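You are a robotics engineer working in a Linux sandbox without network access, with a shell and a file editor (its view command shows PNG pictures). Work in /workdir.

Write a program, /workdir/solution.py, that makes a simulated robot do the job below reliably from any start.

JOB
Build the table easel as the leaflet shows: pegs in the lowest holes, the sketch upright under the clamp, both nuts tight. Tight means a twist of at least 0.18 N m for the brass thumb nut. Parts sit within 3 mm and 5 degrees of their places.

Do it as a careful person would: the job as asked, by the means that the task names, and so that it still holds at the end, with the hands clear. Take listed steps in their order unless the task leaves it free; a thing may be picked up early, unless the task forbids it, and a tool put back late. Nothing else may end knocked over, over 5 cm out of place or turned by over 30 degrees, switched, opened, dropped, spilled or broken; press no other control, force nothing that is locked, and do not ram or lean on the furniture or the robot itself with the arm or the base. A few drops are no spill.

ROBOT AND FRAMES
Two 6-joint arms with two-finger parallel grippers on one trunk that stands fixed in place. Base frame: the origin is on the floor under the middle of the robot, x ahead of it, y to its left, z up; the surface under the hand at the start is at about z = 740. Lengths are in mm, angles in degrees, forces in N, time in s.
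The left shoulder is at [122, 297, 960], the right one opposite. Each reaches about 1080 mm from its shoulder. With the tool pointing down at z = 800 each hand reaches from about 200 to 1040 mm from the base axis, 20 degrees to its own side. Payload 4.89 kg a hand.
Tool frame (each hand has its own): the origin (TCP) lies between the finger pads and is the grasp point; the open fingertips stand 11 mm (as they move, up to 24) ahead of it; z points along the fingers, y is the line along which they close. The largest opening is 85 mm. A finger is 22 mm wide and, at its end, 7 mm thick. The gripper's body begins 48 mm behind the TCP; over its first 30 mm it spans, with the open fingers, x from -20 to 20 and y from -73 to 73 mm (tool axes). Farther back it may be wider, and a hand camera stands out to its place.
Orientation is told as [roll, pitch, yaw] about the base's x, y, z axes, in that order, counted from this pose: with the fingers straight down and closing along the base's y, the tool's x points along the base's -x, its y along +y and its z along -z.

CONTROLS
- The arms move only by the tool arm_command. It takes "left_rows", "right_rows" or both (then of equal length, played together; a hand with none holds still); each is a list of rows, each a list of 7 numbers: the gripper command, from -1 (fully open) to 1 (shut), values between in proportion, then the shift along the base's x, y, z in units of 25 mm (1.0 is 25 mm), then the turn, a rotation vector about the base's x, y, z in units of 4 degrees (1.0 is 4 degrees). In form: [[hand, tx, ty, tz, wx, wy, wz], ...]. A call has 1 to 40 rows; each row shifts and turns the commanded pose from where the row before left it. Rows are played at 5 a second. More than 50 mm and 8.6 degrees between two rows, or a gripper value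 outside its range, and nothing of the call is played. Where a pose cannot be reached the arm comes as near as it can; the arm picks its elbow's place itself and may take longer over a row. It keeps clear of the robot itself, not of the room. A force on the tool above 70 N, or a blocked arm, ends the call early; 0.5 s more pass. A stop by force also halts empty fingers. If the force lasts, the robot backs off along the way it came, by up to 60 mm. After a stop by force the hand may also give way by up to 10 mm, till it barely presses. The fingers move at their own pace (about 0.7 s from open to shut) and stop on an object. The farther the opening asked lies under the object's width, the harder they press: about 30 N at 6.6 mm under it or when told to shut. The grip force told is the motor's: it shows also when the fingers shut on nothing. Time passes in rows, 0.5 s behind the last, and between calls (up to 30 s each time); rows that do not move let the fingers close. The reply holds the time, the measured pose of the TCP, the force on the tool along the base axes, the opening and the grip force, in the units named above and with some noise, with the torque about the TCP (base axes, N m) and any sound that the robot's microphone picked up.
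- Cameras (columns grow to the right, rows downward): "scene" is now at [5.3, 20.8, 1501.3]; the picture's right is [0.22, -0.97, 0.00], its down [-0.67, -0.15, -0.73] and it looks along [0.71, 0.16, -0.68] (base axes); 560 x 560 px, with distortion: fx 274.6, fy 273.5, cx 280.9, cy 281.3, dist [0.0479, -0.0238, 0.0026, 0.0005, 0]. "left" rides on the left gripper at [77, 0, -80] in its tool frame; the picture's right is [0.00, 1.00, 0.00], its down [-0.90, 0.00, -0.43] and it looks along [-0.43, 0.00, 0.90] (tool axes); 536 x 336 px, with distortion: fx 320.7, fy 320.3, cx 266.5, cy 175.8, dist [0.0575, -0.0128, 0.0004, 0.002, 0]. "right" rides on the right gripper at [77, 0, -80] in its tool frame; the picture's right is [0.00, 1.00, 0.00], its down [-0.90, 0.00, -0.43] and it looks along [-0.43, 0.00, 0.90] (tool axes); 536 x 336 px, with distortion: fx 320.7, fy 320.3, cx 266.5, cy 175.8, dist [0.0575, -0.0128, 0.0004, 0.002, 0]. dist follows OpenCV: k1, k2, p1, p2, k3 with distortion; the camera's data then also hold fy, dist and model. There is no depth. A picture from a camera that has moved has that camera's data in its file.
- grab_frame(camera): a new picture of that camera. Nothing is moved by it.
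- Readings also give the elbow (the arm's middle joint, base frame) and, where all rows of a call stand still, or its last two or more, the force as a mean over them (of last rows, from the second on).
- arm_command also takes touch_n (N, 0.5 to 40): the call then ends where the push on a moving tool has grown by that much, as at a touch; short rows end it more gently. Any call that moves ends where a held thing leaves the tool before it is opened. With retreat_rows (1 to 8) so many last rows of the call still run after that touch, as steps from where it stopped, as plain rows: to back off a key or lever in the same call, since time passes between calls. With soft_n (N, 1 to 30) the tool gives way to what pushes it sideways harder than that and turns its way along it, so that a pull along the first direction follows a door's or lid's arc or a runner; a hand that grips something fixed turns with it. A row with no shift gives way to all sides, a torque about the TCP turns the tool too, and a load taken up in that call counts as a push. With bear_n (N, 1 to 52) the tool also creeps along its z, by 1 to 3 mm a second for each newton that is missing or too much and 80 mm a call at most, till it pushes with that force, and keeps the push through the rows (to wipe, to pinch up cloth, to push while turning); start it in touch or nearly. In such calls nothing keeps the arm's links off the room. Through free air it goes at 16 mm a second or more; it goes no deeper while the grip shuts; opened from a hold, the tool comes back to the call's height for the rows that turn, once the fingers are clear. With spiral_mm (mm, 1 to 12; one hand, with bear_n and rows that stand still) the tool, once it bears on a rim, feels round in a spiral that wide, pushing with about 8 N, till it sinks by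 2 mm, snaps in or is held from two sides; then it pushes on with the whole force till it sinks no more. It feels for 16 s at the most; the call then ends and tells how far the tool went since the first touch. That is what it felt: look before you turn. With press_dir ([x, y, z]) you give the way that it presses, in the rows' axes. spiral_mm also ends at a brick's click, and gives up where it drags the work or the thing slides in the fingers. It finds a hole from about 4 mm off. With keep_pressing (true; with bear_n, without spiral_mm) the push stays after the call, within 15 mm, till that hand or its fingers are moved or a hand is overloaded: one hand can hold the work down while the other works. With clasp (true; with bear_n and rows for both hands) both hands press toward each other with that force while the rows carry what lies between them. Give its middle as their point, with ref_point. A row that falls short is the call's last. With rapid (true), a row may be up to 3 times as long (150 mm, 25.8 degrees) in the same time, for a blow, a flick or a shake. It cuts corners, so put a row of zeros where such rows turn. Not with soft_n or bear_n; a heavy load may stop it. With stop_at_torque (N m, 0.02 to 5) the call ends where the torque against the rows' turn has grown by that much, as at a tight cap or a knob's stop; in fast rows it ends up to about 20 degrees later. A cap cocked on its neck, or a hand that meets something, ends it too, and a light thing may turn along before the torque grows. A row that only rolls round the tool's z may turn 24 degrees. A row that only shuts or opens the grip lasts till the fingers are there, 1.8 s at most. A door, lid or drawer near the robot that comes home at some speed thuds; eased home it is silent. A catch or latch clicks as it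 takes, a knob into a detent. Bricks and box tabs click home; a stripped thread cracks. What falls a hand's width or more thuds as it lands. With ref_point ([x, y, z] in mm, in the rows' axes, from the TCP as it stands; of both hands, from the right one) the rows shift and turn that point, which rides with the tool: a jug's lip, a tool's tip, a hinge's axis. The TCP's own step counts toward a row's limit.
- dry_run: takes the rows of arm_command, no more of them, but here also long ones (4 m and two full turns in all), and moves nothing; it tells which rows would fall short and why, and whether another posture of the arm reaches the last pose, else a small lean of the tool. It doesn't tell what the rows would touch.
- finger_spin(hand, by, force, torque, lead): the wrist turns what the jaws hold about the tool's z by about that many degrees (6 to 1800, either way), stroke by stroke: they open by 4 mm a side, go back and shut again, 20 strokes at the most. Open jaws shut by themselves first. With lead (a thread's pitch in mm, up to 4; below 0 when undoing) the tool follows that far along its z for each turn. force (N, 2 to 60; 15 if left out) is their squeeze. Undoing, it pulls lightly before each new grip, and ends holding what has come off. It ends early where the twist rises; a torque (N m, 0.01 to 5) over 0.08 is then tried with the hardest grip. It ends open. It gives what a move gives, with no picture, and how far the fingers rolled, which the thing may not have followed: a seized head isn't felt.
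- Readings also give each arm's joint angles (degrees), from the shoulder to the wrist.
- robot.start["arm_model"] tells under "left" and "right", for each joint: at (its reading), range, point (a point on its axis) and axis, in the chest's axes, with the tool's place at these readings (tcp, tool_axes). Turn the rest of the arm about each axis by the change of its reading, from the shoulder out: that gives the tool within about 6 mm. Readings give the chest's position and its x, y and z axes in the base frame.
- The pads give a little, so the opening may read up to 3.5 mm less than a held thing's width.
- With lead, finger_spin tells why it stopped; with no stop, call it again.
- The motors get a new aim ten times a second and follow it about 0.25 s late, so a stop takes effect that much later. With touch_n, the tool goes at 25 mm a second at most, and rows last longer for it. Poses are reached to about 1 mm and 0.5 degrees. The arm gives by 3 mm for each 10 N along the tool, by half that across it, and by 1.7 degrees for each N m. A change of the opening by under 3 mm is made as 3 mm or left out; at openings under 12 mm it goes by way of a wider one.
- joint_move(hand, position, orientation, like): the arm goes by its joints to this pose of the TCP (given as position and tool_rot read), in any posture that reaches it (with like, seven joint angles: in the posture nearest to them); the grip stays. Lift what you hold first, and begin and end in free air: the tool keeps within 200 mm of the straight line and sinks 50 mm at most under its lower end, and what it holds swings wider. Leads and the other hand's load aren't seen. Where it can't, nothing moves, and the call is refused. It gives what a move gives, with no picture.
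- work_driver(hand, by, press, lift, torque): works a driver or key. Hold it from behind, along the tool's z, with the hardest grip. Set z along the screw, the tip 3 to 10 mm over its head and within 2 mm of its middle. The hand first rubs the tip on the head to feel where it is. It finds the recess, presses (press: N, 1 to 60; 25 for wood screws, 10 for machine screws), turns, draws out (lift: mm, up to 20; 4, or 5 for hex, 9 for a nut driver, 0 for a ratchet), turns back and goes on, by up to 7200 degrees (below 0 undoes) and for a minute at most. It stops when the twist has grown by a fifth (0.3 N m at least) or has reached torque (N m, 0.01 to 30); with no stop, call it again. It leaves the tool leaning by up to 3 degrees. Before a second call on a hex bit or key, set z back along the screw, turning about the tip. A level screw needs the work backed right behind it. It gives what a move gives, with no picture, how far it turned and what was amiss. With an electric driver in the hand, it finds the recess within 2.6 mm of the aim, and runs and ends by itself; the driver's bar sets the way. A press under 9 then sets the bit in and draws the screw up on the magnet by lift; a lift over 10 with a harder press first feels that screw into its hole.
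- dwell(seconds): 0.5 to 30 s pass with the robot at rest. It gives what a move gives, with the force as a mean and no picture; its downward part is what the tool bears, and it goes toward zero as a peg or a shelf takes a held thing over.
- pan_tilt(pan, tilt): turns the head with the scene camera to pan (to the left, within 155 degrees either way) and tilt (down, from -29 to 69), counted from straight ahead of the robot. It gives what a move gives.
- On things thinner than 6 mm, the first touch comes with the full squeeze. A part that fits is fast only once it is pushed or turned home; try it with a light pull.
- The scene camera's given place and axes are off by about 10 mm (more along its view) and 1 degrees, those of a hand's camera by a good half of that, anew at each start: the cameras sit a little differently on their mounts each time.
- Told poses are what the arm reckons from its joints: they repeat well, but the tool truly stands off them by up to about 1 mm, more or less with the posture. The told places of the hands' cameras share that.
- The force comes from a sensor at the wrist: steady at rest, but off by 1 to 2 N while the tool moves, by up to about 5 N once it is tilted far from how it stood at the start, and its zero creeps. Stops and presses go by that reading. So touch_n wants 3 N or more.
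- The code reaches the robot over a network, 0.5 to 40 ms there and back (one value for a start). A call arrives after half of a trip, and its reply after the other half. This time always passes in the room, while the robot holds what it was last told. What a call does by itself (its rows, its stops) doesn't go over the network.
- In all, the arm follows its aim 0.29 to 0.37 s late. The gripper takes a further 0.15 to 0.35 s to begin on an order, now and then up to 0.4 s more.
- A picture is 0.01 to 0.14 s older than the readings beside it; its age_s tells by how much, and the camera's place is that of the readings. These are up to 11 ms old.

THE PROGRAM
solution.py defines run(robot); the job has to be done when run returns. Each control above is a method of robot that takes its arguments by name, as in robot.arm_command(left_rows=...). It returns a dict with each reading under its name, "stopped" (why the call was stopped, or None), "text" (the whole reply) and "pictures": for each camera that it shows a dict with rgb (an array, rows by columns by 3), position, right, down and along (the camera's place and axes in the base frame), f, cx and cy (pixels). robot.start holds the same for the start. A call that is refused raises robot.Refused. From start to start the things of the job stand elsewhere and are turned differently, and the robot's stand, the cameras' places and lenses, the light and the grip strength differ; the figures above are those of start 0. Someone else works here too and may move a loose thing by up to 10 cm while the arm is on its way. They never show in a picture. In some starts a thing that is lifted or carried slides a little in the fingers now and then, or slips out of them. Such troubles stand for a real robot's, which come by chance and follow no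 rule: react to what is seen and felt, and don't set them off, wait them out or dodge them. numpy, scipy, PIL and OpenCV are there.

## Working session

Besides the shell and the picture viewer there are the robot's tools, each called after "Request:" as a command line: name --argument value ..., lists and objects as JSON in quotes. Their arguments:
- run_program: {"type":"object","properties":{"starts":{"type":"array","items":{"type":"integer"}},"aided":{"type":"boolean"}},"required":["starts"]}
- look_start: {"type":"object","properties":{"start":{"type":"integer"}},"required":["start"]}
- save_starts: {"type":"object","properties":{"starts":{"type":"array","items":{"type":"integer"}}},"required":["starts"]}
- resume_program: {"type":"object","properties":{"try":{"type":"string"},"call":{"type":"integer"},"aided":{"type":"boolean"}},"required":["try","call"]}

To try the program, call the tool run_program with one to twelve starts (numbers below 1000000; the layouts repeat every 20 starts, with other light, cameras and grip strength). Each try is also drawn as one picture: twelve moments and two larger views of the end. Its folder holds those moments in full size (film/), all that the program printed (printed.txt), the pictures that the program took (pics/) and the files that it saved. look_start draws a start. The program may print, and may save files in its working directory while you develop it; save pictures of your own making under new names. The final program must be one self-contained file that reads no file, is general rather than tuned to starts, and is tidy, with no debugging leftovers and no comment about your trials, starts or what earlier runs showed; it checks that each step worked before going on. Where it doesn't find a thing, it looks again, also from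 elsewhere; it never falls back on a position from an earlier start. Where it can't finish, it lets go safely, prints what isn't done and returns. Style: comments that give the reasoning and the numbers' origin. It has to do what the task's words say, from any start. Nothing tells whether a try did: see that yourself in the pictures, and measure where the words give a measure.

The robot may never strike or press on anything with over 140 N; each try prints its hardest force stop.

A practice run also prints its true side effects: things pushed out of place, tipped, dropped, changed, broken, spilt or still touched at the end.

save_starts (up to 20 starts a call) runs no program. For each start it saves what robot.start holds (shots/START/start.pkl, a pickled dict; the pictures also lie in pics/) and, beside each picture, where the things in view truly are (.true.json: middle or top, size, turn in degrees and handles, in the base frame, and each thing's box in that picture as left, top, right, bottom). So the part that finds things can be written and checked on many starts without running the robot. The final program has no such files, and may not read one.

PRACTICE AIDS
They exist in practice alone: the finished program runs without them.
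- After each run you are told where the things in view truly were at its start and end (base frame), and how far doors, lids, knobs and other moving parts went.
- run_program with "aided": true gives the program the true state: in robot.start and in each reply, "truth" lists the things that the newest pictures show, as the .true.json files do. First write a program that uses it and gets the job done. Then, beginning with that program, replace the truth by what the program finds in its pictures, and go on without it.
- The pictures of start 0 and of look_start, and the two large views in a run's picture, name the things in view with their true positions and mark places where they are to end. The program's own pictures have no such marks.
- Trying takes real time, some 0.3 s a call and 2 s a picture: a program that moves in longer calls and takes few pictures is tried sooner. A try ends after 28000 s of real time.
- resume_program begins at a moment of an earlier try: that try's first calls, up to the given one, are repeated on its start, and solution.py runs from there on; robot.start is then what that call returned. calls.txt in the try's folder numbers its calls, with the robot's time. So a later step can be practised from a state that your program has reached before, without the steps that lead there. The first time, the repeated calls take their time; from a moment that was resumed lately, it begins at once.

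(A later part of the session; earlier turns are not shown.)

```bash
cd /workdir/dev; cat p1_geometry.py p4_fit.py; python3 build.py final; awk 'length>120' ../solution.py | wc -l; awk 'length>130' ../solution.py | wc -l; awk 'length>110' ../solution.py | wc -l; python3 -m pyflakes ../solution.py; python3 -m black --version; python3 -m pycodestyle --version
```

```text
import collections
import contextlib
import copy
import functools
import itertools

import cv2
import numpy as np
from scipy import ndimage
from scipy.spatial.distance import cdist
from scipy.spatial.transform import Rotation

# ---------------------------------------------------------------------------
# Poses: 4 x 4 matrices, lengths in mm, angles in degrees.
# ---------------------------------------------------------------------------
X, Y, Z = np.eye(3)
inv = np.linalg.inv


def unit(v):
    v = np.asarray(v, float)
    return v / np.linalg.norm(v, axis=-1, keepdims=True)


def shift(x=0.0, y=0.0, z=0.0):
    T = np.eye(4)
    T[:3, 3] = x, y, z
    return T


def turn(rotvec):
    T = np.eye(4)
    T[:3, :3] = cv2.Rodrigues(np.radians(np.asarray(rotvec, float)))[0]
    return T


def rx(a):
    return turn(X * a)


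def ry(a):
    return turn(Y * a)


def rz(a):
    return turn(Z * a)


def apply(T, points):
    return np.asarray(points, float) @ T[:3, :3].T + T[:3, 3]


def rotvec_of(T):
    return Rotation.from_matrix(T[:3, :3]).as_rotvec(degrees=True)


def twist(v):
    """The pose that shifts by v[:3] and turns by the rotation vector v[3:]."""
    T = turn(v[3:])
    T[:3, 3] = v[:3]
    return T


def untwist(T):
    return np.r_[T[:3, 3], rotvec_of(T)]


def moved(T, offset):
    """T shifted along the base's axes."""
    return shift(*offset) @ T


def gap(A, B):
    """Distance and angle between two poses."""
    d = untwist(inv(A) @ B)
    return np.linalg.norm(d[:3]), np.linalg.norm(d[3:])


def heading(v):
    return np.degrees(np.arctan2(v[1], v[0]))


def swing(a, b):
    """The rotation vector that takes direction a to b the short way."""
    axis = np.cross(a, b)
    return axis / (np.linalg.norm(axis) + 1e-12) * np.degrees(np.arctan2(np.linalg.norm(axis), a @ b))


def wrap(angle):
    return (angle + 180.0) % 360.0 - 180.0


# ---------------------------------------------------------------------------
# Pictures, and fitting a shape's edges to them.
# ---------------------------------------------------------------------------
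class View:
    """A hand camera's picture, with its lens and its pose."""

    def __init__(self, picture, arm):
        self.rgb = np.asarray(picture["rgb"])
        self.size = np.array(self.rgb.shape[1::-1])
        self.f = np.array([picture["f"], picture.get("fy", picture["f"])])
        self.c = np.array([picture["cx"], picture["cy"]])
        self.dist = np.asarray(picture.get("dist", np.zeros(5)), float)
        self.arm, self.tool, self.width = arm, arm.pose, arm.width
        self.load = []      # the boxes of what the hand held, once that is measured
        self.hang()
        # Brightness and two colour differences. Colour weighs double: it tells things
        # apart, while brightness also steps at shadows.
        r, g, b = np.moveaxis(cv2.GaussianBlur(self.rgb.astype(np.float32), (0, 0), 0.6), 2, 0)
        self.tones = np.dstack([(r + g + b) / 3, r - g, 0.5 * (r + g) - b])

    def hang(self):
        """Set the pose by the arm's camera mount, and mark the pixels that show the fingers.
        The camera's told place strays from the told TCP by about 2 mm, whichever way the
        hand is turned. The fingers go by the TCP, so the camera is hung on that."""
        self.pose = self.tool @ self.arm.mount
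        self.blind = self.covered([(self.tool @ T, half) for T, half in finger_boxes(self.width)], 3)

    def covered(self, solids, border):
        """The pixels that the boxes cover, with a border."""
        mask = np.zeros(self.rgb.shape[:2], np.uint8)
        for solid in solids:
            points = apply(inv(self.pose), corners(*solid))
            if points[:, 2].min() > 10:
                cv2.fillConvexPoly(mask, cv2.convexHull(self.pixels(points).astype(np.int32)), 1)
        return cv2.dilate(mask, np.ones((2 * border + 1,) * 2, np.uint8)) > 0

    def tints(self):
        """Logarithms of red over green, blue over green and green. A camera's colour cast
        and gain only add a constant to each."""
        r, g, b = np.moveaxis(np.log(cv2.GaussianBlur(self.rgb.astype(np.float32), (0, 0), 0.8) + 4), 2, 0)
        return np.dstack([r - g, b - g, g])

    def pixels(self, in_camera):
        x, y = (in_camera[:, :2] / np.maximum(in_camera[:, 2:], 1.0)).T
        k1, k2, p1, p2, k3 = self.dist
        r2 = np.minimum(x * x + y * y, 2.5)
        radial = 1 + r2 * (k1 + r2 * (k2 + r2 * k3))
        return np.c_[x * radial + 2 * p1 * x * y + p2 * (r2 + 2 * x * x),
                     y * radial + p1 * (r2 + 2 * y * y) + 2 * p2 * x * y] * self.f + self.c

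    def project(self, points):
        return self.pixels(apply(inv(self.pose), np.reshape(points, (-1, 3))))

    def shows(self, uv, border=3):
        ok = ((uv > border) & (uv < self.size - 1 - border)).all(1)
        ok[ok] = ~self.blind[uv[ok, 1].round().astype(int), uv[ok, 0].round().astype(int)]
        return ok

    def rays(self, uv):
        lens = np.array([[self.f[0], 0, self.c[0]], [0, self.f[1], self.c[1]], [0, 0, 1]])
        p = cv2.undistortPoints(np.reshape(uv, (-1, 1, 2)).astype(float), lens, self.dist).reshape(-1, 2)
        return unit(np.c_[p, np.ones(len(p))] @ self.pose[:3, :3].T)

    def at_height(self, uv, z):
        rays = self.rays(uv)
        return self.pose[:3, 3] + rays * ((z - self.pose[2, 3]) / rays[:, 2:])

    def steps(self, uv, normal, reach):
        """The steepness of the picture along each normal, every half pixel."""
        offsets = np.arange(-reach - 1, reach + 1.01, 0.5)
        tangent = normal[:, ::-1] * [-1, 1]
        profile = 0
        for side in (-1.2, 0, 1.2):
            grid = (uv + side * tangent)[:, None] + offsets[:, None] * normal[:, None]
            profile = profile + cv2.remap(self.tones, grid.astype(np.float32), None, cv2.INTER_CUBIC,
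                                          borderMode=cv2.BORDER_REPLICATE) / 3
        return offsets[2:-2], np.linalg.norm(profile[:, 4:] - profile[:, :-4], axis=2) / 2


class Trace:
    """The edge points of one shape in one picture, each with the steps found near it."""
    FAINT = 2.5     # grey levels a pixel: wood grain and the cameras' noise stay under this

    def __init__(self, view, shape, in_camera, screens=()):
        self.view = view
        eye = inv(in_camera)[:3, 3]
        points, tangents, worth = shape.seen_from(eye)
        cam = apply(in_camera, points)
        uv = view.pixels(cam)
        along = view.pixels(apply(in_camera, points + 0.5 * tangents)) - uv
        keep = (cam[:, 2] > 30) & view.shows(uv) & (np.linalg.norm(along, axis=1) * cam[:, 2] > 0.15 * view.f[0])
        keep[keep] = ~hidden(points[keep], eye, shape.solids)
        keep[keep] = ~hidden(apply(view.pose, cam[keep]), view.pose[:3, 3], [*screens, *view.load], 0.8)
        self.points, self.uv, self.worth = points[keep], uv[keep], worth[keep]
        self.normal = unit(along[keep])[:, ::-1] * [-1, 1]

    def search(self, reach):
        """Keep the three steepest steps within reach of each point."""
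        self.found = np.full((len(self.uv), 3), 1e3)
        self.steep = np.zeros((len(self.uv), 3))
        if len(self.uv):
            offsets, s = self.view.steps(self.uv, self.normal, reach)
            a, b, c = s[:, :-2], s[:, 1:-1], s[:, 2:]
            peaks = np.where((b >= a) & (b > c) & (b > self.FAINT), b, 0)
            where = offsets[1:-1] + 0.25 * (a - c) / np.minimum(a - 2 * b + c, -1e-6)
            best = np.argsort(-peaks, 1)[:, :3]
            self.steep = np.take_along_axis(peaks, best, 1)
            self.found = np.where(self.steep > 0, np.take_along_axis(where, best, 1), 1e3)
        return self

    def across(self, in_camera):
        return ((self.view.pixels(apply(in_camera, self.points)) - self.uv) * self.normal).sum(1)

    def match(self, across, scale):
        """Each point's distance to its likeliest step, and a weight that discounts strays."""
        miss = self.found - across[:, None]
        weight = self.steep / (self.steep + 8) / (1 + (miss / scale) ** 2) ** 2
        best = weight.argmax(1)[:, None]
        return np.take_along_axis(miss, best, 1)[:, 0], np.take_along_axis(weight, best, 1)[:, 0]


def adjust(sightings, poses, sigma, reaches=(8, 4, 2.5)):
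    """Fit parameters so that shapes meet the edges in pictures.

    sightings: (view, shape, screens) each; poses(x): each shape's pose in its
    camera's frame; sigma: how far each parameter may be off beforehand.
    Returns the parameters and the last traces with their misses.
    """
    sigma = np.asarray(sigma, float)
    x = np.zeros(len(sigma))
    for reach in reaches:
        traces = [Trace(view, shape, T, screens).search(reach)
                  for (view, shape, screens), T in zip(sightings, poses(x))]

        def across(at):
            return [t.across(T) for t, T in zip(traces, poses(at))]

        start, x0 = np.concatenate(across(x)), x.copy()
        slope = np.array([(np.concatenate(across(x + 0.01 * e)) - start) / 0.01 for e in np.eye(len(x))]).T
        cuts = np.cumsum([len(t.uv) for t in traces])[:-1]
        for scale in np.geomspace(0.8 * reach, 0.25 * reach, 6):
            now = np.split(start + slope @ (x - x0), cuts)
            miss, weight = map(np.concatenate, zip(*[t.match(a, scale) for t, a in zip(traces, now)]))
            # Neighbouring points share their errors, so each counts as good to 1 px only.
            normal = slope.T @ (slope * weight[:, None]) + np.diag(sigma ** -2)
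            x = x + np.linalg.solve(normal, slope.T @ (weight * miss) - x / sigma ** 2)
    for t, a in zip(traces, across(x)):
        t.miss = t.match(a, 1.0)[0]
    return x, traces
2260 lines
27
6
68
python3.13: No module named pyflakes
python3.13: No module named black
python3.13: No module named pycodestyle
```

```bash
cd /workdir/dev; for f in p[0-9]_*.py; do awk -v f=$f 'length>120 && !/#DEV$/ {print f":"NR": "$0}' $f; done; python3 - <<'E'
import ast,re,collections
s=open('/workdir/solution.py').read(); t=ast.parse(s)
names=collections.Counter(re.findall(r'[A-Za-z_]\w*',re.sub(r'#.*','',s)))
defs=[n.name for n in ast.walk(t) if isinstance(n,(ast.FunctionDef,ast.ClassDef))]+[n.id for n in ast.walk(t) if isinstance(n,ast.Name) and isinstance(n.ctx,ast.Store)]+[n.attr for n in ast.walk(t) if isinstance(n,ast.Attribute) and isinstance(n.ctx,ast.Store)]
print('once',[d for d in set(defs) if names[d]<2])
for f in ast.walk(t):
    if isinstance(f,ast.FunctionDef):
        st={n.id for n in ast.walk(f) if isinstance(n,ast.Name) and isinstance(n.ctx,ast.Store)}|{a.arg for a in f.args.args}; ld={n.id for n in ast.walk(f) if isinstance(n,ast.Name) and isinstance(n.ctx,ast.Load)}
        if st-ld-{'_','self'}: print(f.name,st-ld-{'_','self'})
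import builtins
allst={n.id for n in ast.walk(t) if isinstance(n,ast.Name) and isinstance(n.ctx,ast.Store)}|{a.arg for n in ast.walk(t) if isinstance(n,ast.arguments) for a in n.args+n.kwonlyargs+[x for x in (n.vararg,n.kwarg) if x]}|set(defs)|{a.asname or a.name for n in ast.walk(t) if isinstance(n,(ast.Import,ast.ImportFrom)) for a in n.names}|{n.name for n in ast.walk(t) if isinstance(n,ast.ExceptHandler)}
print('undefined',{n.id for n in ast.walk(t) if isinstance(n,ast.Name)}-allst-set(dir(builtins)))
E
```

```text
p6_room.py:151:             return [T, T @ shift(0, 0, -70)] + [moved(T, (0, 0, dz)) for dz in (60, 130, 210, 300) if T[2, 3] + dz < self.table + 520]
p6_room.py:166:             return min(margin, *(room - 2 + gain * np.hypot(*(T - end)[:2, 3]) for end, room in zip((start, goal), ends)))
p6_room.py:174:                     if all(room >= need(T, *rule) for T, room in zip(poses, self.clearances(arm, poses, obstacles, load=load))):
p6_room.py:192:         return detour(arm, start, goal, lambda T: T[0, 3] > 350 and self.room_along(arm, [T], obstacles, load=load) >= need(T, 20, 0.1))
p7_sight.py:57:     x, traces = adjust([(v, t.shape, [*screens, *(s for o in things if o is not t for s in o.solids())]) for v, t in pairs],
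p7_sight.py:175:                 peaks.append((score, shift(self.XS[0] + i * self.CELL, self.YS[0] + j * self.CELL, self.table) @ rz(yaw)))
p8_hands.py:45:         return [(shift(0, 0, z) @ ry(side * angle) @ shift(side * aside, 0, -depth), width, 0, 0, 10) for side in (-1, 1)]
p8_hands.py:49:         return [(shift(side * (length / 2 - 14), y, z) @ rx(-roll) @ rz(90 - 90 * side * np.sign(lean)), width, lean, 0, 10)
p8_hands.py:81:         + aslant(9.75, 26.5, 45, 0, 4) + aslant(9.75, 26.5, 135, 8, 2.5) + plain(shift(8, 0, 9.75) @ ry(-90), 26.5, 10, [0], (0, -20, 20))
p8_hands.py:138:                 poses = [moved(pose @ (hold.grip.tool if setting else hold.grip.entry), (0, 0, dz)) for dz in (0, 25, HOVER)]
p8_hands.py:296:         arm.play(between(arm.aim, moved(target, (0, 0, 36)), 8) + [moved(target, (0, 0, dz)) for dz in heights], touch_n=4)
p8_hands.py:312:     return upper.kind in LIGHT and upper.middle()[2] > lower.middle()[2] + 6 and overlap(upper.footprint(-3), lower.footprint())
p9_job.py:13: STEPS += [(kind, EASEL @ shift(side * SPAN, 0, POST + BOARD + z)) for kind, z in (("washer", 0), ("nut", 2)) for side in (-1, 1)]
p9_job.py:204:         leads += [(0, Thing("block", t.pose), [t.pose @ shift(x, y) for x in range(-90, 91, 12) for y in range(-42, 43, 12)])
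p9_job.py:236:             thing.pose = moved(thing.pose, (0, 0, np.mean(heights) - (pose[2, 3] if thing is self.base else self.table)))
p9_job.py:257:                 way_in += [goal @ shift(0, 0, h) @ grip.tool for h in np.linspace(fitting.gates[0] + 8, fitting.stop, 4)]
p9_job.py:325:                     cost += 4 * max(-hold.merit - 6, 0) if hold else 1000 if not among else 150 if thing.kind == "washer" else 50
p9_job.py:388:         busy = [self.station(goal, tool, fitting), goal @ shift(0, 0, -15) @ tool, goal @ tool @ shift(0, 0, -fitting.retreat)]
p9_job.py:397:             touch = self.base.pose @ shift(x, y, PLATE + lean / 5) @ rz(towards) @ ry(lean) @ rz(roll) @ shift(0, 0, 24) @ DOWN
p9_job.py:399:             if self.room_along(arm, poses, obstacles, 0, enough=12) < 12 or self.room_along(arm, poses, with_base, 0) < 5:
p9_job.py:463:                 washer = Thing("washer", moved(mate.pose @ inv(mate.place) @ place @ shift(0, 0, -2), 0.3 * self.base.pose[:3, 1]))
p9_job.py:464:                 both = fit(views, [mate, washer], pivot, sigma, self.solids([mate, thing, *self.built(["washer"])]), (14, 8, 4, 2.5))
p9_job.py:490:             if strains > (3 if inside and arm.load.kind == "upright" else 0) or left < fitting.stop - (6 if fitting.stop else 3):
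p9_job.py:595:             if self.room_along(arm, poses, self.obstacles(arm), close=True) > ENOUGH and not arm.play(poses + poses[-1:]):
p9_job.py:723:             reply = arm.read(arm.robot.finger_spin(hand=arm.side, by=by, force=20, torque=torque, lead=float(np.sign(by))))
p9_job.py:762:         spots = itertools.chain([hold.source] * (thing.kind != "canvas"), self.free_spots(stand_in, [self.base.footprint(40)]))
p9_job.py:765:             if len(tried) < 3 and all(gap(spot, other)[0] > 80 for other in tried) and self.holds(thing, spot, [hold], setting=True):
once ['run']
undefined set()
```

```bash
cd /workdir/dev && wc -l p[0-9]_*.py && for f in p[0-9]_*.py; do awk -v f=$f 'length>120 && !/#DEV$/ {print f":"NR": "$0}' $f; done
```

```text
    90 p1_geometry.py
    99 p2_shapes.py
   165 p3_parts.py
   151 p4_fit.py
   221 p5_arm.py
   216 p6_room.py
   254 p7_sight.py
   312 p8_hands.py
   803 p9_job.py
  2311 total
p6_room.py:151:             return [T, T @ shift(0, 0, -70)] + [moved(T, (0, 0, dz)) for dz in (60, 130, 210, 300) if T[2, 3] + dz < self.table + 520]
p6_room.py:166:             return min(margin, *(room - 2 + gain * np.hypot(*(T - end)[:2, 3]) for end, room in zip((start, goal), ends)))
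p6_room.py:174:                     if all(room >= need(T, *rule) for T, room in zip(poses, self.clearances(arm, poses, obstacles, load=load))):
p6_room.py:192:         return detour(arm, start, goal, lambda T: T[0, 3] > 350 and self.room_along(arm, [T], obstacles, load=load) >= need(T, 20, 0.1))
p7_sight.py:57:     x, traces = adjust([(v, t.shape, [*screens, *(s for o in things if o is not t for s in o.solids())]) for v, t in pairs],
p7_sight.py:175:                 peaks.append((score, shift(self.XS[0] + i * self.CELL, self.YS[0] + j * self.CELL, self.table) @ rz(yaw)))
p8_hands.py:45:         return [(shift(0, 0, z) @ ry(side * angle) @ shift(side * aside, 0, -depth), width, 0, 0, 10) for side in (-1, 1)]
p8_hands.py:49:         return [(shift(side * (length / 2 - 14), y, z) @ rx(-roll) @ rz(90 - 90 * side * np.sign(lean)), width, lean, 0, 10)
p8_hands.py:81:         + aslant(9.75, 26.5, 45, 0, 4) + aslant(9.75, 26.5, 135, 8, 2.5) + plain(shift(8, 0, 9.75) @ ry(-90), 26.5, 10, [0], (0, -20, 20))
p8_hands.py:138:                 poses = [moved(pose @ (hold.grip.tool if setting else hold.grip.entry), (0, 0, dz)) for dz in (0, 25, HOVER)]
p8_hands.py:296:         arm.play(between(arm.aim, moved(target, (0, 0, 36)), 8) + [moved(target, (0, 0, dz)) for dz in heights], touch_n=4)
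p8_hands.py:312:     return upper.kind in LIGHT and upper.middle()[2] > lower.middle()[2] + 6 and overlap(upper.footprint(-3), lower.footprint())
p9_job.py:13: STEPS += [(kind, EASEL @ shift(side * SPAN, 0, POST + BOARD + z)) for kind, z in (("washer", 0), ("nut", 2)) for side in (-1, 1)]
p9_job.py:204:         leads += [(0, Thing("block", t.pose), [t.pose @ shift(x, y) for x in range(-90, 91, 12) for y in range(-42, 43, 12)])
p9_job.py:236:             thing.pose = moved(thing.pose, (0, 0, np.mean(heights) - (pose[2, 3] if thing is self.base else self.table)))
p9_job.py:257:                 way_in += [goal @ shift(0, 0, h) @ grip.tool for h in np.linspace(fitting.gates[0] + 8, fitting.stop, 4)]
p9_job.py:325:                     cost += 4 * max(-hold.merit - 6, 0) if hold else 1000 if not among else 150 if thing.kind == "washer" else 50
p9_job.py:388:         busy = [self.station(goal, tool, fitting), goal @ shift(0, 0, -15) @ tool, goal @ tool @ shift(0, 0, -fitting.retreat)]
p9_job.py:397:             touch = self.base.pose @ shift(x, y, PLATE + lean / 5) @ rz(towards) @ ry(lean) @ rz(roll) @ shift(0, 0, 24) @ DOWN
p9_job.py:399:             if self.room_along(arm, poses, obstacles, 0, enough=12) < 12 or self.room_along(arm, poses, with_base, 0) < 5:
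p9_job.py:463:                 washer = Thing("washer", moved(mate.pose @ inv(mate.place) @ place @ shift(0, 0, -2), 0.3 * self.base.pose[:3, 1]))
p9_job.py:464:                 both = fit(views, [mate, washer], pivot, sigma, self.solids([mate, thing, *self.built(["washer"])]), (14, 8, 4, 2.5))
p9_job.py:490:             if strains > (3 if inside and arm.load.kind == "upright" else 0) or left < fitting.stop - (6 if fitting.stop else 3):
p9_job.py:595:             if self.room_along(arm, poses, self.obstacles(arm), close=True) > ENOUGH and not arm.play(poses + poses[-1:]):
p9_job.py:723:             reply = arm.read(arm.robot.finger_spin(hand=arm.side, by=by, force=20, torque=torque, lead=float(np.sign(by))))
p9_job.py:762:         spots = itertools.chain([hold.source] * (thing.kind != "canvas"), self.free_spots(stand_in, [self.base.footprint(40)]))
p9_job.py:765:             if len(tried) < 3 and all(gap(spot, other)[0] > 80 for other in tried) and self.holds(thing, spot, [hold], setting=True):
```

```bash
cd /workdir/dev && cat build.py && cat p1_geometry.py
```

```text
# build.py [final] [strict] [stop=N] [resume=TRY:STEP] [extra files]
import sys,glob,pickle,base64
src=''.join(open(p).read() for p in sorted(glob.glob('/workdir/dev/p[0-9]*_*.py')))
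args=sys.argv[1:]; kv=dict(a.split('=') for a in args if '=' in a)
if 'final' in args: src=''.join(l for l in src.splitlines(True) if not l.rstrip().endswith('#DEV'))
else:
    res=None
    if 'resume' in kv:
        t,k=kv['resume'].split(':'); raw=open(f'/workdir/runs/{t}/state_{int(k):02d}.pkl','rb').read(); res=base64.b64encode(raw).decode()
        tm=pickle.loads(raw)['time']; calls=[l.split() for l in open(f'/workdir/runs/{t}/calls.txt')]
        print('resume at call',[c for c in calls if abs(float(c[1])-tm)<.16],tm)
    src+='\n\n'+open('/workdir/dev/x_dev.py').read()+f'\nSTRICT={"strict" in args}\nSTOP={kv.get("stop",99)}\nRESUME={res!r}\n'
    for e in args:
        if e.endswith('.py'): src+='\n\n'+open('/workdir/dev/'+e).read()
open('/workdir/solution.py','w').write(src)
print(len(src.splitlines()),'lines')
import collections
import contextlib
import copy
import functools
import itertools

import cv2
import numpy as np
from scipy import ndimage
from scipy.spatial.distance import cdist
from scipy.spatial.transform import Rotation

# ---------------------------------------------------------------------------
# Poses: 4 x 4 matrices, lengths in mm, angles in degrees.
# ---------------------------------------------------------------------------
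X, Y, Z = np.eye(3)
inv = np.linalg.inv


def unit(v):
    v = np.asarray(v, float)
    return v / np.linalg.norm(v, axis=-1, keepdims=True)


def shift(x=0.0, y=0.0, z=0.0):
    T = np.eye(4)
    T[:3, 3] = x, y, z
    return T


def turn(rotvec):
    T = np.eye(4)
    T[:3, :3] = cv2.Rodrigues(np.radians(np.asarray(rotvec, float)))[0]
    return T


def rx(a):
    return turn(X * a)


def ry(a):
    return turn(Y * a)


def rz(a):
    return turn(Z * a)


def apply(T, points):
    return np.asarray(points, float) @ T[:3, :3].T + T[:3, 3]


def rotvec_of(T):
    return Rotation.from_matrix(T[:3, :3]).as_rotvec(degrees=True)


def twist(v):
    """The pose that shifts by v[:3] and turns by the rotation vector v[3:]."""
    T = turn(v[3:])
    T[:3, 3] = v[:3]
    return T


def untwist(T):
    return np.r_[T[:3, 3], rotvec_of(T)]


def moved(T, offset):
    """T shifted along the base's axes."""
    return shift(*offset) @ T


def gap(A, B):
    """Distance and angle between two poses."""
    d = untwist(inv(A) @ B)
    return np.linalg.norm(d[:3]), np.linalg.norm(d[3:])


def heading(v):
    return np.degrees(np.arctan2(v[1], v[0]))


def swing(a, b):
    """The rotation vector that takes direction a to b the short way."""
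    axis = np.cross(a, b)
    return axis / (np.linalg.norm(axis) + 1e-12) * np.degrees(np.arctan2(np.linalg.norm(axis), a @ b))


def wrap(angle):
    return (angle + 180.0) % 360.0 - 180.0
```

```bash
cd /workdir/dev && cp /workdir/solution.py /tmp/sol_before.py && cat p2_shapes.py p3_parts.py p4_fit.py
```

```text
# ---------------------------------------------------------------------------
# Shapes: the edges by which a thing is seen, and the solids by which it hides
# other things and stands in the hand's way.
# ---------------------------------------------------------------------------
class Shape:
    def __init__(self):
        self.samples = []   # point, tangent, worth, normals of the two faces at the edge
        self.rounds = []    # cylinders and cones, whose outline depends on the viewpoint
        self.solids = []    # (pose, half sizes) of boxes

    def edge(self, a, b, n1, n2=None, step=4.0):
        a, b = np.asarray(a, float), np.asarray(b, float)
        length = np.linalg.norm(b - a)
        n = max(3, int(length / step))
        inset = min(1.5, 0.2 * length) / length     # corners blur into the next edge
        worth = min(1, 60 / length)                 # a long edge also fits when slid along itself
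        for t in np.linspace(inset, 1 - inset, n):
            self.samples.append(np.r_[a + t * (b - a), (b - a) / length, worth, n1, n1 if n2 is None else n2])

    def box(self, size, pose, skip=()):
        """A box; skip names faces or pairs of faces ("-z", "+y+z") that show no edges."""
        half = np.asarray(size, float) / 2
        self.solids.append((pose, half))
        for i, j in ((0, 1), (0, 2), (1, 2)):
            k = 3 - i - j
            for si, sj in itertools.product((-1, 1), repeat=2):
                fi, fj = "-+"[si > 0] + "xyz"[i], "-+"[sj > 0] + "xyz"[j]
                if fi in skip or fj in skip or fi + fj in skip:
                    continue
                ends = np.zeros((2, 3))
                ends[:, i], ends[:, j], ends[:, k] = si * half[i], sj * half[j], (-half[k], half[k])
                self.edge(*apply(pose, ends), si * pose[:3, i], sj * pose[:3, j])

    def rim(self, pose, width, depth):
        """The rim of a square hole in the face whose outward normal is the pose's z."""
        corners = apply(pose, np.array([[-1, -1, 0], [1, -1, 0], [1, 1, 0], [-1, 1, 0]]) * [width / 2, depth / 2, 0])
        for a, b in zip(corners, np.roll(corners, -1, 0)):
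            self.edge(a, b, pose[:3, 2], step=2.0)

    def ring(self, pose, diameter, outer=False):
        """A round edge in the face whose outward normal is the pose's z."""
        for a in np.linspace(0, 2 * np.pi, int(np.clip(1.6 * diameter, 16, 56)), endpoint=False):
            out = pose[:3, :3] @ [np.cos(a), np.sin(a), 0]
            n = pose[:3, 2]
            self.samples.append(np.r_[pose[:3, 3] + out * diameter / 2, np.cross(n, out), 1, n, out if outer else n])

    def round(self, pose, z0, z1, d0, d1=None):
        """The side of a cylinder or cone along the pose's z."""
        d1 = d0 if d1 is None else d1
        self.rounds.append((pose, z0, z1, d0 / 2, d1 / 2))

    def seen_from(self, eye):
        """The edge points that face an eye given in the shape's frame, with tangents and worths."""
        if not isinstance(self.samples, np.ndarray):
            self.samples = np.array(self.samples).reshape(-1, 13)
        s = self.samples
        to_eye = unit(eye - s[:, :3])
        facing = np.c_[(s[:, 7:10] * to_eye).sum(1), (s[:, 10:] * to_eye).sum(1)]
        blunt = np.abs((s[:, 7:10] * s[:, 10:]).sum(1) - 0.9) < 0.09     # these show only as an outline
        s = s[(facing.max(1) > 0.12) & ~(blunt & (facing.min(1) > 0))]
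        rows = [s[:, :7]]
        for pose, z0, z1, r0, r1 in self.rounds:
            e = apply(inv(pose), eye)
            dist = np.hypot(e[0], e[1])
            r_eye = r0 + (r1 - r0) * (e[2] - z0) / (z1 - z0)
            if dist < 1.2 * abs(r_eye) + 0.2 * abs(e[2] - z0):
                continue
            t = np.linspace(0.1, 0.9, max(4, int((z1 - z0) / 2)))[:, None]
            for side in (-1, 1):
                a = np.arctan2(e[1], e[0]) + side * np.arccos(r_eye / dist)
                p0, p1 = apply(pose, [[r * np.cos(a), r * np.sin(a), z] for r, z in ((r0, z0), (r1, z1))])
                rows.append(np.c_[p0 + t * (p1 - p0), np.tile([*unit(p1 - p0), 1], (len(t), 1))])
        rows = np.vstack(rows)
        return rows[:, :3], rows[:, 3:6], rows[:, 6]


def hidden(points, eye, solids, grow=-0.3):
    """Which points lie behind one of the boxes, seen from the eye."""
    out = np.zeros(len(points), bool)
    for pose, half in solids:
        back = inv(pose)
        p, e = apply(back, points), apply(back, eye)
        d = e - p
        d[np.abs(d) < 1e-9] = 1e-9
        t0, t1 = (-half - grow - p) / d, (half + grow - p) / d
        near, far = np.minimum(t0, t1).max(1), np.maximum(t0, t1).min(1)
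        out |= (near < far) & (far > 0) & (near < 1)
    return out


def placed(shape, pose):
    """The shape's solids at a pose."""
    return [(pose @ p, half) for p, half in shape.solids]


def corners(pose, half):
    return apply(pose, list(itertools.product(*[(-h, h) for h in half])))


# ---------------------------------------------------------------------------
# The kit. Sizes were measured on the parts; places follow the leaflet.
# In each part's frame x runs along the easel's width, -y is the front and z is up.
# ---------------------------------------------------------------------------
SPAN = 60.0             # the uprights stand this far to each side of the middle
PLATE = 19.8            # the top of the base's plate, which stands on low feet
SOCKET_DEPTH = 36.0
POST = 235.0            # an upright's wood; its stud goes on to STUD_TIP
STUD_TIP = 257.0
LOW_HOLE = 68.0         # the lowest of three peg holes, 35 mm apart
BOARD = 12.0            # thickness of ledge, clamp and rail
LEDGE_Z = LOW_HOLE + 7  # the ledge lies on the pegs' 14 mm heads
CANVAS = np.array([178.0, 16.0, 127.0])
SOCKETS = shift(0, 28.6, 57.3) @ rx(-10)            # top of the base's block, leaning back
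FEET = SOCKETS @ shift(0, 0, -SOCKET_DEPTH)         # the sockets' floors
# A socket is 0.5 mm wider than its upright, which therefore sags back by 0.8 degrees more.
EASEL = FEET @ shift(0, 0, SOCKET_DEPTH / 2) @ rx(-0.8) @ shift(0, 0, -SOCKET_DEPTH / 2)
RECESS = shift(82, -50, PLATE)
FLIP = rx(180)
ROUND = ("peg", "washer", "nut", "cup")
SEATS = {                                           # where the block keeps its small parts
    "nut": [shift(60, -28, 20), shift(60, 28, 20)],
    "washer": [shift(-70, -24, 28), shift(-15, -24, 28)],
    "peg": [shift(-70, 24, 4), shift(-15, 24, 4)],
}


def base_shape():
    s = Shape()
    s.box((240, 160, 17), shift(0, 0, PLATE - 8.5))
    s.solids.append((shift(0, 0, 1.5), np.array([110.0, 70.0, 1.5])))
    s.box((190, 38, 44), SOCKETS @ shift(0, 0, -22), skip=("-z",))
    for side in (-1, 1):
        s.rim(SOCKETS @ shift(side * SPAN), 22.5, 16.5)
    s.ring(RECESS, 44.4)
    return s


def upright_shape():
    s = Shape()
    s.box((22, 16, POST - 8), shift(0, 0, POST / 2), skip=("-z", "+z"))
    for z, up in ((0, -1), (POST, 1)):      # the ends have chamfers 2 mm wide and 4 mm high
        for side in (-1, 1):
            s.edge((-11, 8 * side, z - 4 * up), (11, 8 * side, z - 4 * up), side * Y, unit((0, 2 * side, up)), step=2)
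            s.edge((11 * side, -8, z - 4 * up), (11 * side, 8, z - 4 * up), side * X, unit((2 * side, 0, up)), step=2)
            s.edge((-9, 6 * side, z), (9, 6 * side, z), up * Z, unit((0, 2 * side, up)), step=2)
            s.edge((9 * side, -6, z), (9 * side, 6, z), up * Z, unit((2 * side, 0, up)), step=2)
        s.solids.append((shift(0, 0, z - 2 * up), np.array([9.0, 6.0, 2.0])))
    for k in range(3):
        for side in (-1, 1):
            s.ring(shift(0, 8 * side, LOW_HOLE + 35 * k) @ rx(-90 * side), 8.2)
    s.round(shift(), POST, STUD_TIP - 1, 5.8)
    s.ring(shift(0, 0, STUD_TIP), 3.9, outer=True)      # the flat on the stud's chamfered tip
    s.solids.append((shift(0, 0, (POST + STUD_TIP) / 2 - 1), np.array([2.0, 2.0, 11.5])))
    return s


def slider_shape(length):
    """Ledge or clamp; the origin is on the board's underside, between the square holes."""
    s = Shape()
    for side in (-1, 1):
        s.rim(shift(side * SPAN, 0, BOARD), 23, 17)
        s.rim(shift(side * SPAN) @ FLIP, 23, 17)
    if length == 200:       # the ledge: one lip, on top at the front
        s.box((length, 50, BOARD), shift(0, -9, 6), skip=("-y+z",))
        s.box((length, 3.8, 5.4), shift(0, -32, 14.7), skip=("-z",))
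    else:                   # the clamp: two lips underneath
        s.box((length, 50, BOARD), shift(0, -9, 6), skip=("-y-z", "+y-z"))
        for y in (-32, 14):
            s.box((length, 3.8, 5.4), shift(0, y, -2.7), skip=("+z",))
    return s


def canvas_shape():
    """Close up, only an end of its top tells where it is lengthwise, so the ends get as many
    points as the long edges have worth."""
    s = plain_shape(CANVAS)
    for side in (-1, 1):
        s.edge(*(CANVAS * (side / 2, y, 1) for y in (-0.5, 0.5)), Z, side * X, step=0.9)
    return s


def rail_shape():
    s = Shape()
    s.box((170, 24, BOARD), shift(0, 0, 6))
    for side in (-1, 1):
        s.ring(shift(side * SPAN, 0, BOARD), 7.9)
        s.ring(shift(side * SPAN) @ FLIP, 7.9)
    return s


def turned_shape(*sections, bore=None):
    """A round part from (z0, z1, d0, d1) sections; its solids are the inscribed boxes."""
    s = Shape()
    for z0, z1, d0, d1 in sections:
        if z1 - z0 > 3:
            s.round(shift(), z0, z1, d0, d1)
        s.ring(shift(0, 0, z0) @ FLIP, d0, outer=True)
        s.ring(shift(0, 0, z1), d1, outer=True)
        for a in (0, 30, 60):
            s.solids.append((shift(0, 0, (z0 + z1) / 2) @ rz(a), np.array([0.35 * d0, 0.35 * d0, (z1 - z0) / 2])))
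    if bore:
        s.ring(shift(0, 0, sections[0][0]) @ FLIP, bore)
        s.ring(shift(0, 0, sections[-1][1]), bore)
    return s


def peg_shape():
    """The origin is at the tip of the 16 mm pin, which tapers over its first 2 mm."""
    s = turned_shape((1.7, 16, 7.7, 7.7), (16.4, 47.7, 13.7, 13.7))
    s.solids.append((shift(0, 0, 1), np.array([1.8, 1.8, 1.0])))
    return s


def cup_shape():
    s = turned_shape((0, 49.8, 41.5, 48))
    s.ring(shift(0, 0, 49.6), 45)
    s.solids += [(shift(0, 0, 37) @ rz(a), np.array([15.8, 15.8, 11.5])) for a in (0, 30, 60)]
    return s


def plain_shape(size, lift=0.0):
    s = Shape()
    s.box(size, shift(0, 0, lift + size[2] / 2))
    return s


def leaflet_shape():
    """A card that leans back by 32 degrees, and the foot plate behind it."""
    s = Shape()
    s.box((425, 2, 312), rx(-32) @ shift(0, 1, 156), skip=("+y",))
    s.solids.append((shift(0, 75, 2), np.array([212.0, 75.0, 2.0])))
    return s


def block_shape():
    """The small parts' block, with a ridge under each washer."""
    s = plain_shape((200, 100, 20))
    s.solids += [(seat @ shift(0, 0, -4), np.array([4.0, 18.0, 4.0])) for seat in SEATS["washer"]]
    return s


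def holder_shape():
    s = plain_shape((120, 70, 8))
    s.solids.append((shift(0, 0, 15), np.array([60.0, 16.0, 15.0])))
    return s


SHAPES = {
    "base": base_shape(),
    "upright": upright_shape(),
    "peg": peg_shape(),
    "ledge": slider_shape(200),
    "canvas": canvas_shape(),
    "clamp": slider_shape(164),
    "rail": rail_shape(),
    "washer": turned_shape((0, 2, 21, 21), bore=6.4),
    "nut": turned_shape((0, 4, 15, 15), (5, 15, 25.8, 25), bore=5.9),
    "cup": cup_shape(),
    "block": block_shape(),
    "holder": holder_shape(),
    "leaflet": leaflet_shape(),
}


# ---------------------------------------------------------------------------
# Pictures, and fitting a shape's edges to them.
# ---------------------------------------------------------------------------
class View:
    """A hand camera's picture, with its lens and its pose."""

    def __init__(self, picture, arm):
        self.rgb = np.asarray(picture["rgb"])
        self.size = np.array(self.rgb.shape[1::-1])
        self.f = np.array([picture["f"], picture.get("fy", picture["f"])])
        self.c = np.array([picture["cx"], picture["cy"]])
        self.dist = np.asarray(picture.get("dist", np.zeros(5)), float)
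        self.arm, self.tool, self.width = arm, arm.pose, arm.width
        self.load = []      # the boxes of what the hand held, once that is measured
        self.hang()
        # Brightness and two colour differences. Colour weighs double: it tells things
        # apart, while brightness also steps at shadows.
        r, g, b = np.moveaxis(cv2.GaussianBlur(self.rgb.astype(np.float32), (0, 0), 0.6), 2, 0)
        self.tones = np.dstack([(r + g + b) / 3, r - g, 0.5 * (r + g) - b])

    def hang(self):
        """Set the pose by the arm's camera mount, and mark the pixels that show the fingers.
        The camera's told place strays from the told TCP by about 2 mm, whichever way the
        hand is turned. The fingers go by the TCP, so the camera is hung on that."""
        self.pose = self.tool @ self.arm.mount
        self.blind = self.covered([(self.tool @ T, half) for T, half in finger_boxes(self.width)], 3)

    def covered(self, solids, border):
        """The pixels that the boxes cover, with a border."""
        mask = np.zeros(self.rgb.shape[:2], np.uint8)
        for solid in solids:
            points = apply(inv(self.pose), corners(*solid))
            if points[:, 2].min() > 10:
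                cv2.fillConvexPoly(mask, cv2.convexHull(self.pixels(points).astype(np.int32)), 1)
        return cv2.dilate(mask, np.ones((2 * border + 1,) * 2, np.uint8)) > 0

    def tints(self):
        """Logarithms of red over green, blue over green and green. A camera's colour cast
        and gain only add a constant to each."""
        r, g, b = np.moveaxis(np.log(cv2.GaussianBlur(self.rgb.astype(np.float32), (0, 0), 0.8) + 4), 2, 0)
        return np.dstack([r - g, b - g, g])

    def pixels(self, in_camera):
        x, y = (in_camera[:, :2] / np.maximum(in_camera[:, 2:], 1.0)).T
        k1, k2, p1, p2, k3 = self.dist
        r2 = np.minimum(x * x + y * y, 2.5)
        radial = 1 + r2 * (k1 + r2 * (k2 + r2 * k3))
        return np.c_[x * radial + 2 * p1 * x * y + p2 * (r2 + 2 * x * x),
                     y * radial + p1 * (r2 + 2 * y * y) + 2 * p2 * x * y] * self.f + self.c

    def project(self, points):
        return self.pixels(apply(inv(self.pose), np.reshape(points, (-1, 3))))

    def shows(self, uv, border=3):
        ok = ((uv > border) & (uv < self.size - 1 - border)).all(1)
        ok[ok] = ~self.blind[uv[ok, 1].round().astype(int), uv[ok, 0].round().astype(int)]
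        return ok

    def rays(self, uv):
        lens = np.array([[self.f[0], 0, self.c[0]], [0, self.f[1], self.c[1]], [0, 0, 1]])
        p = cv2.undistortPoints(np.reshape(uv, (-1, 1, 2)).astype(float), lens, self.dist).reshape(-1, 2)
        return unit(np.c_[p, np.ones(len(p))] @ self.pose[:3, :3].T)

    def at_height(self, uv, z):
        rays = self.rays(uv)
        return self.pose[:3, 3] + rays * ((z - self.pose[2, 3]) / rays[:, 2:])

    def steps(self, uv, normal, reach):
        """The steepness of the picture along each normal, every half pixel."""
        offsets = np.arange(-reach - 1, reach + 1.01, 0.5)
        tangent = normal[:, ::-1] * [-1, 1]
        profile = 0
        for side in (-1.2, 0, 1.2):
            grid = (uv + side * tangent)[:, None] + offsets[:, None] * normal[:, None]
            profile = profile + cv2.remap(self.tones, grid.astype(np.float32), None, cv2.INTER_CUBIC,
                                          borderMode=cv2.BORDER_REPLICATE) / 3
        return offsets[2:-2], np.linalg.norm(profile[:, 4:] - profile[:, :-4], axis=2) / 2


class Trace:
    """The edge points of one shape in one picture, each with the steps found near it."""
    FAINT = 2.5     # grey levels a pixel: wood grain and the cameras' noise stay under this

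    def __init__(self, view, shape, in_camera, screens=()):
        self.view = view
        eye = inv(in_camera)[:3, 3]
        points, tangents, worth = shape.seen_from(eye)
        cam = apply(in_camera, points)
        uv = view.pixels(cam)
        along = view.pixels(apply(in_camera, points + 0.5 * tangents)) - uv
        keep = (cam[:, 2] > 30) & view.shows(uv) & (np.linalg.norm(along, axis=1) * cam[:, 2] > 0.15 * view.f[0])
        keep[keep] = ~hidden(points[keep], eye, shape.solids)
        keep[keep] = ~hidden(apply(view.pose, cam[keep]), view.pose[:3, 3], [*screens, *view.load], 0.8)
        self.points, self.uv, self.worth = points[keep], uv[keep], worth[keep]
        self.normal = unit(along[keep])[:, ::-1] * [-1, 1]

    def search(self, reach):
        """Keep the three steepest steps within reach of each point."""
        self.found = np.full((len(self.uv), 3), 1e3)
        self.steep = np.zeros((len(self.uv), 3))
        if len(self.uv):
            offsets, s = self.view.steps(self.uv, self.normal, reach)
            a, b, c = s[:, :-2], s[:, 1:-1], s[:, 2:]
            peaks = np.where((b >= a) & (b > c) & (b > self.FAINT), b, 0)
            where = offsets[1:-1] + 0.25 * (a - c) / np.minimum(a - 2 * b + c, -1e-6)
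            best = np.argsort(-peaks, 1)[:, :3]
            self.steep = np.take_along_axis(peaks, best, 1)
            self.found = np.where(self.steep > 0, np.take_along_axis(where, best, 1), 1e3)
        return self

    def across(self, in_camera):
        return ((self.view.pixels(apply(in_camera, self.points)) - self.uv) * self.normal).sum(1)

    def match(self, across, scale):
        """Each point's distance to its likeliest step, and a weight that discounts strays."""
        miss = self.found - across[:, None]
        weight = self.steep / (self.steep + 8) / (1 + (miss / scale) ** 2) ** 2
        best = weight.argmax(1)[:, None]
        return np.take_along_axis(miss, best, 1)[:, 0], np.take_along_axis(weight, best, 1)[:, 0]


def adjust(sightings, poses, sigma, reaches=(8, 4, 2.5)):
    """Fit parameters so that shapes meet the edges in pictures.

    sightings: (view, shape, screens) each; poses(x): each shape's pose in its
    camera's frame; sigma: how far each parameter may be off beforehand.
    Returns the parameters and the last traces with their misses.
    """
    sigma = np.asarray(sigma, float)
    x = np.zeros(len(sigma))
    for reach in reaches:
        traces = [Trace(view, shape, T, screens).search(reach)
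                  for (view, shape, screens), T in zip(sightings, poses(x))]

        def across(at):
            return [t.across(T) for t, T in zip(traces, poses(at))]

        start, x0 = np.concatenate(across(x)), x.copy()
        slope = np.array([(np.concatenate(across(x + 0.01 * e)) - start) / 0.01 for e in np.eye(len(x))]).T
        cuts = np.cumsum([len(t.uv) for t in traces])[:-1]
        for scale in np.geomspace(0.8 * reach, 0.25 * reach, 6):
            now = np.split(start + slope @ (x - x0), cuts)
            miss, weight = map(np.concatenate, zip(*[t.match(a, scale) for t, a in zip(traces, now)]))
            # Neighbouring points share their errors, so each counts as good to 1 px only.
            normal = slope.T @ (slope * weight[:, None]) + np.diag(sigma ** -2)
            x = x + np.linalg.solve(normal, slope.T @ (weight * miss) - x / sigma ** 2)
    for t, a in zip(traces, across(x)):
        t.miss = t.match(a, 1.0)[0]
    return x, traces
```

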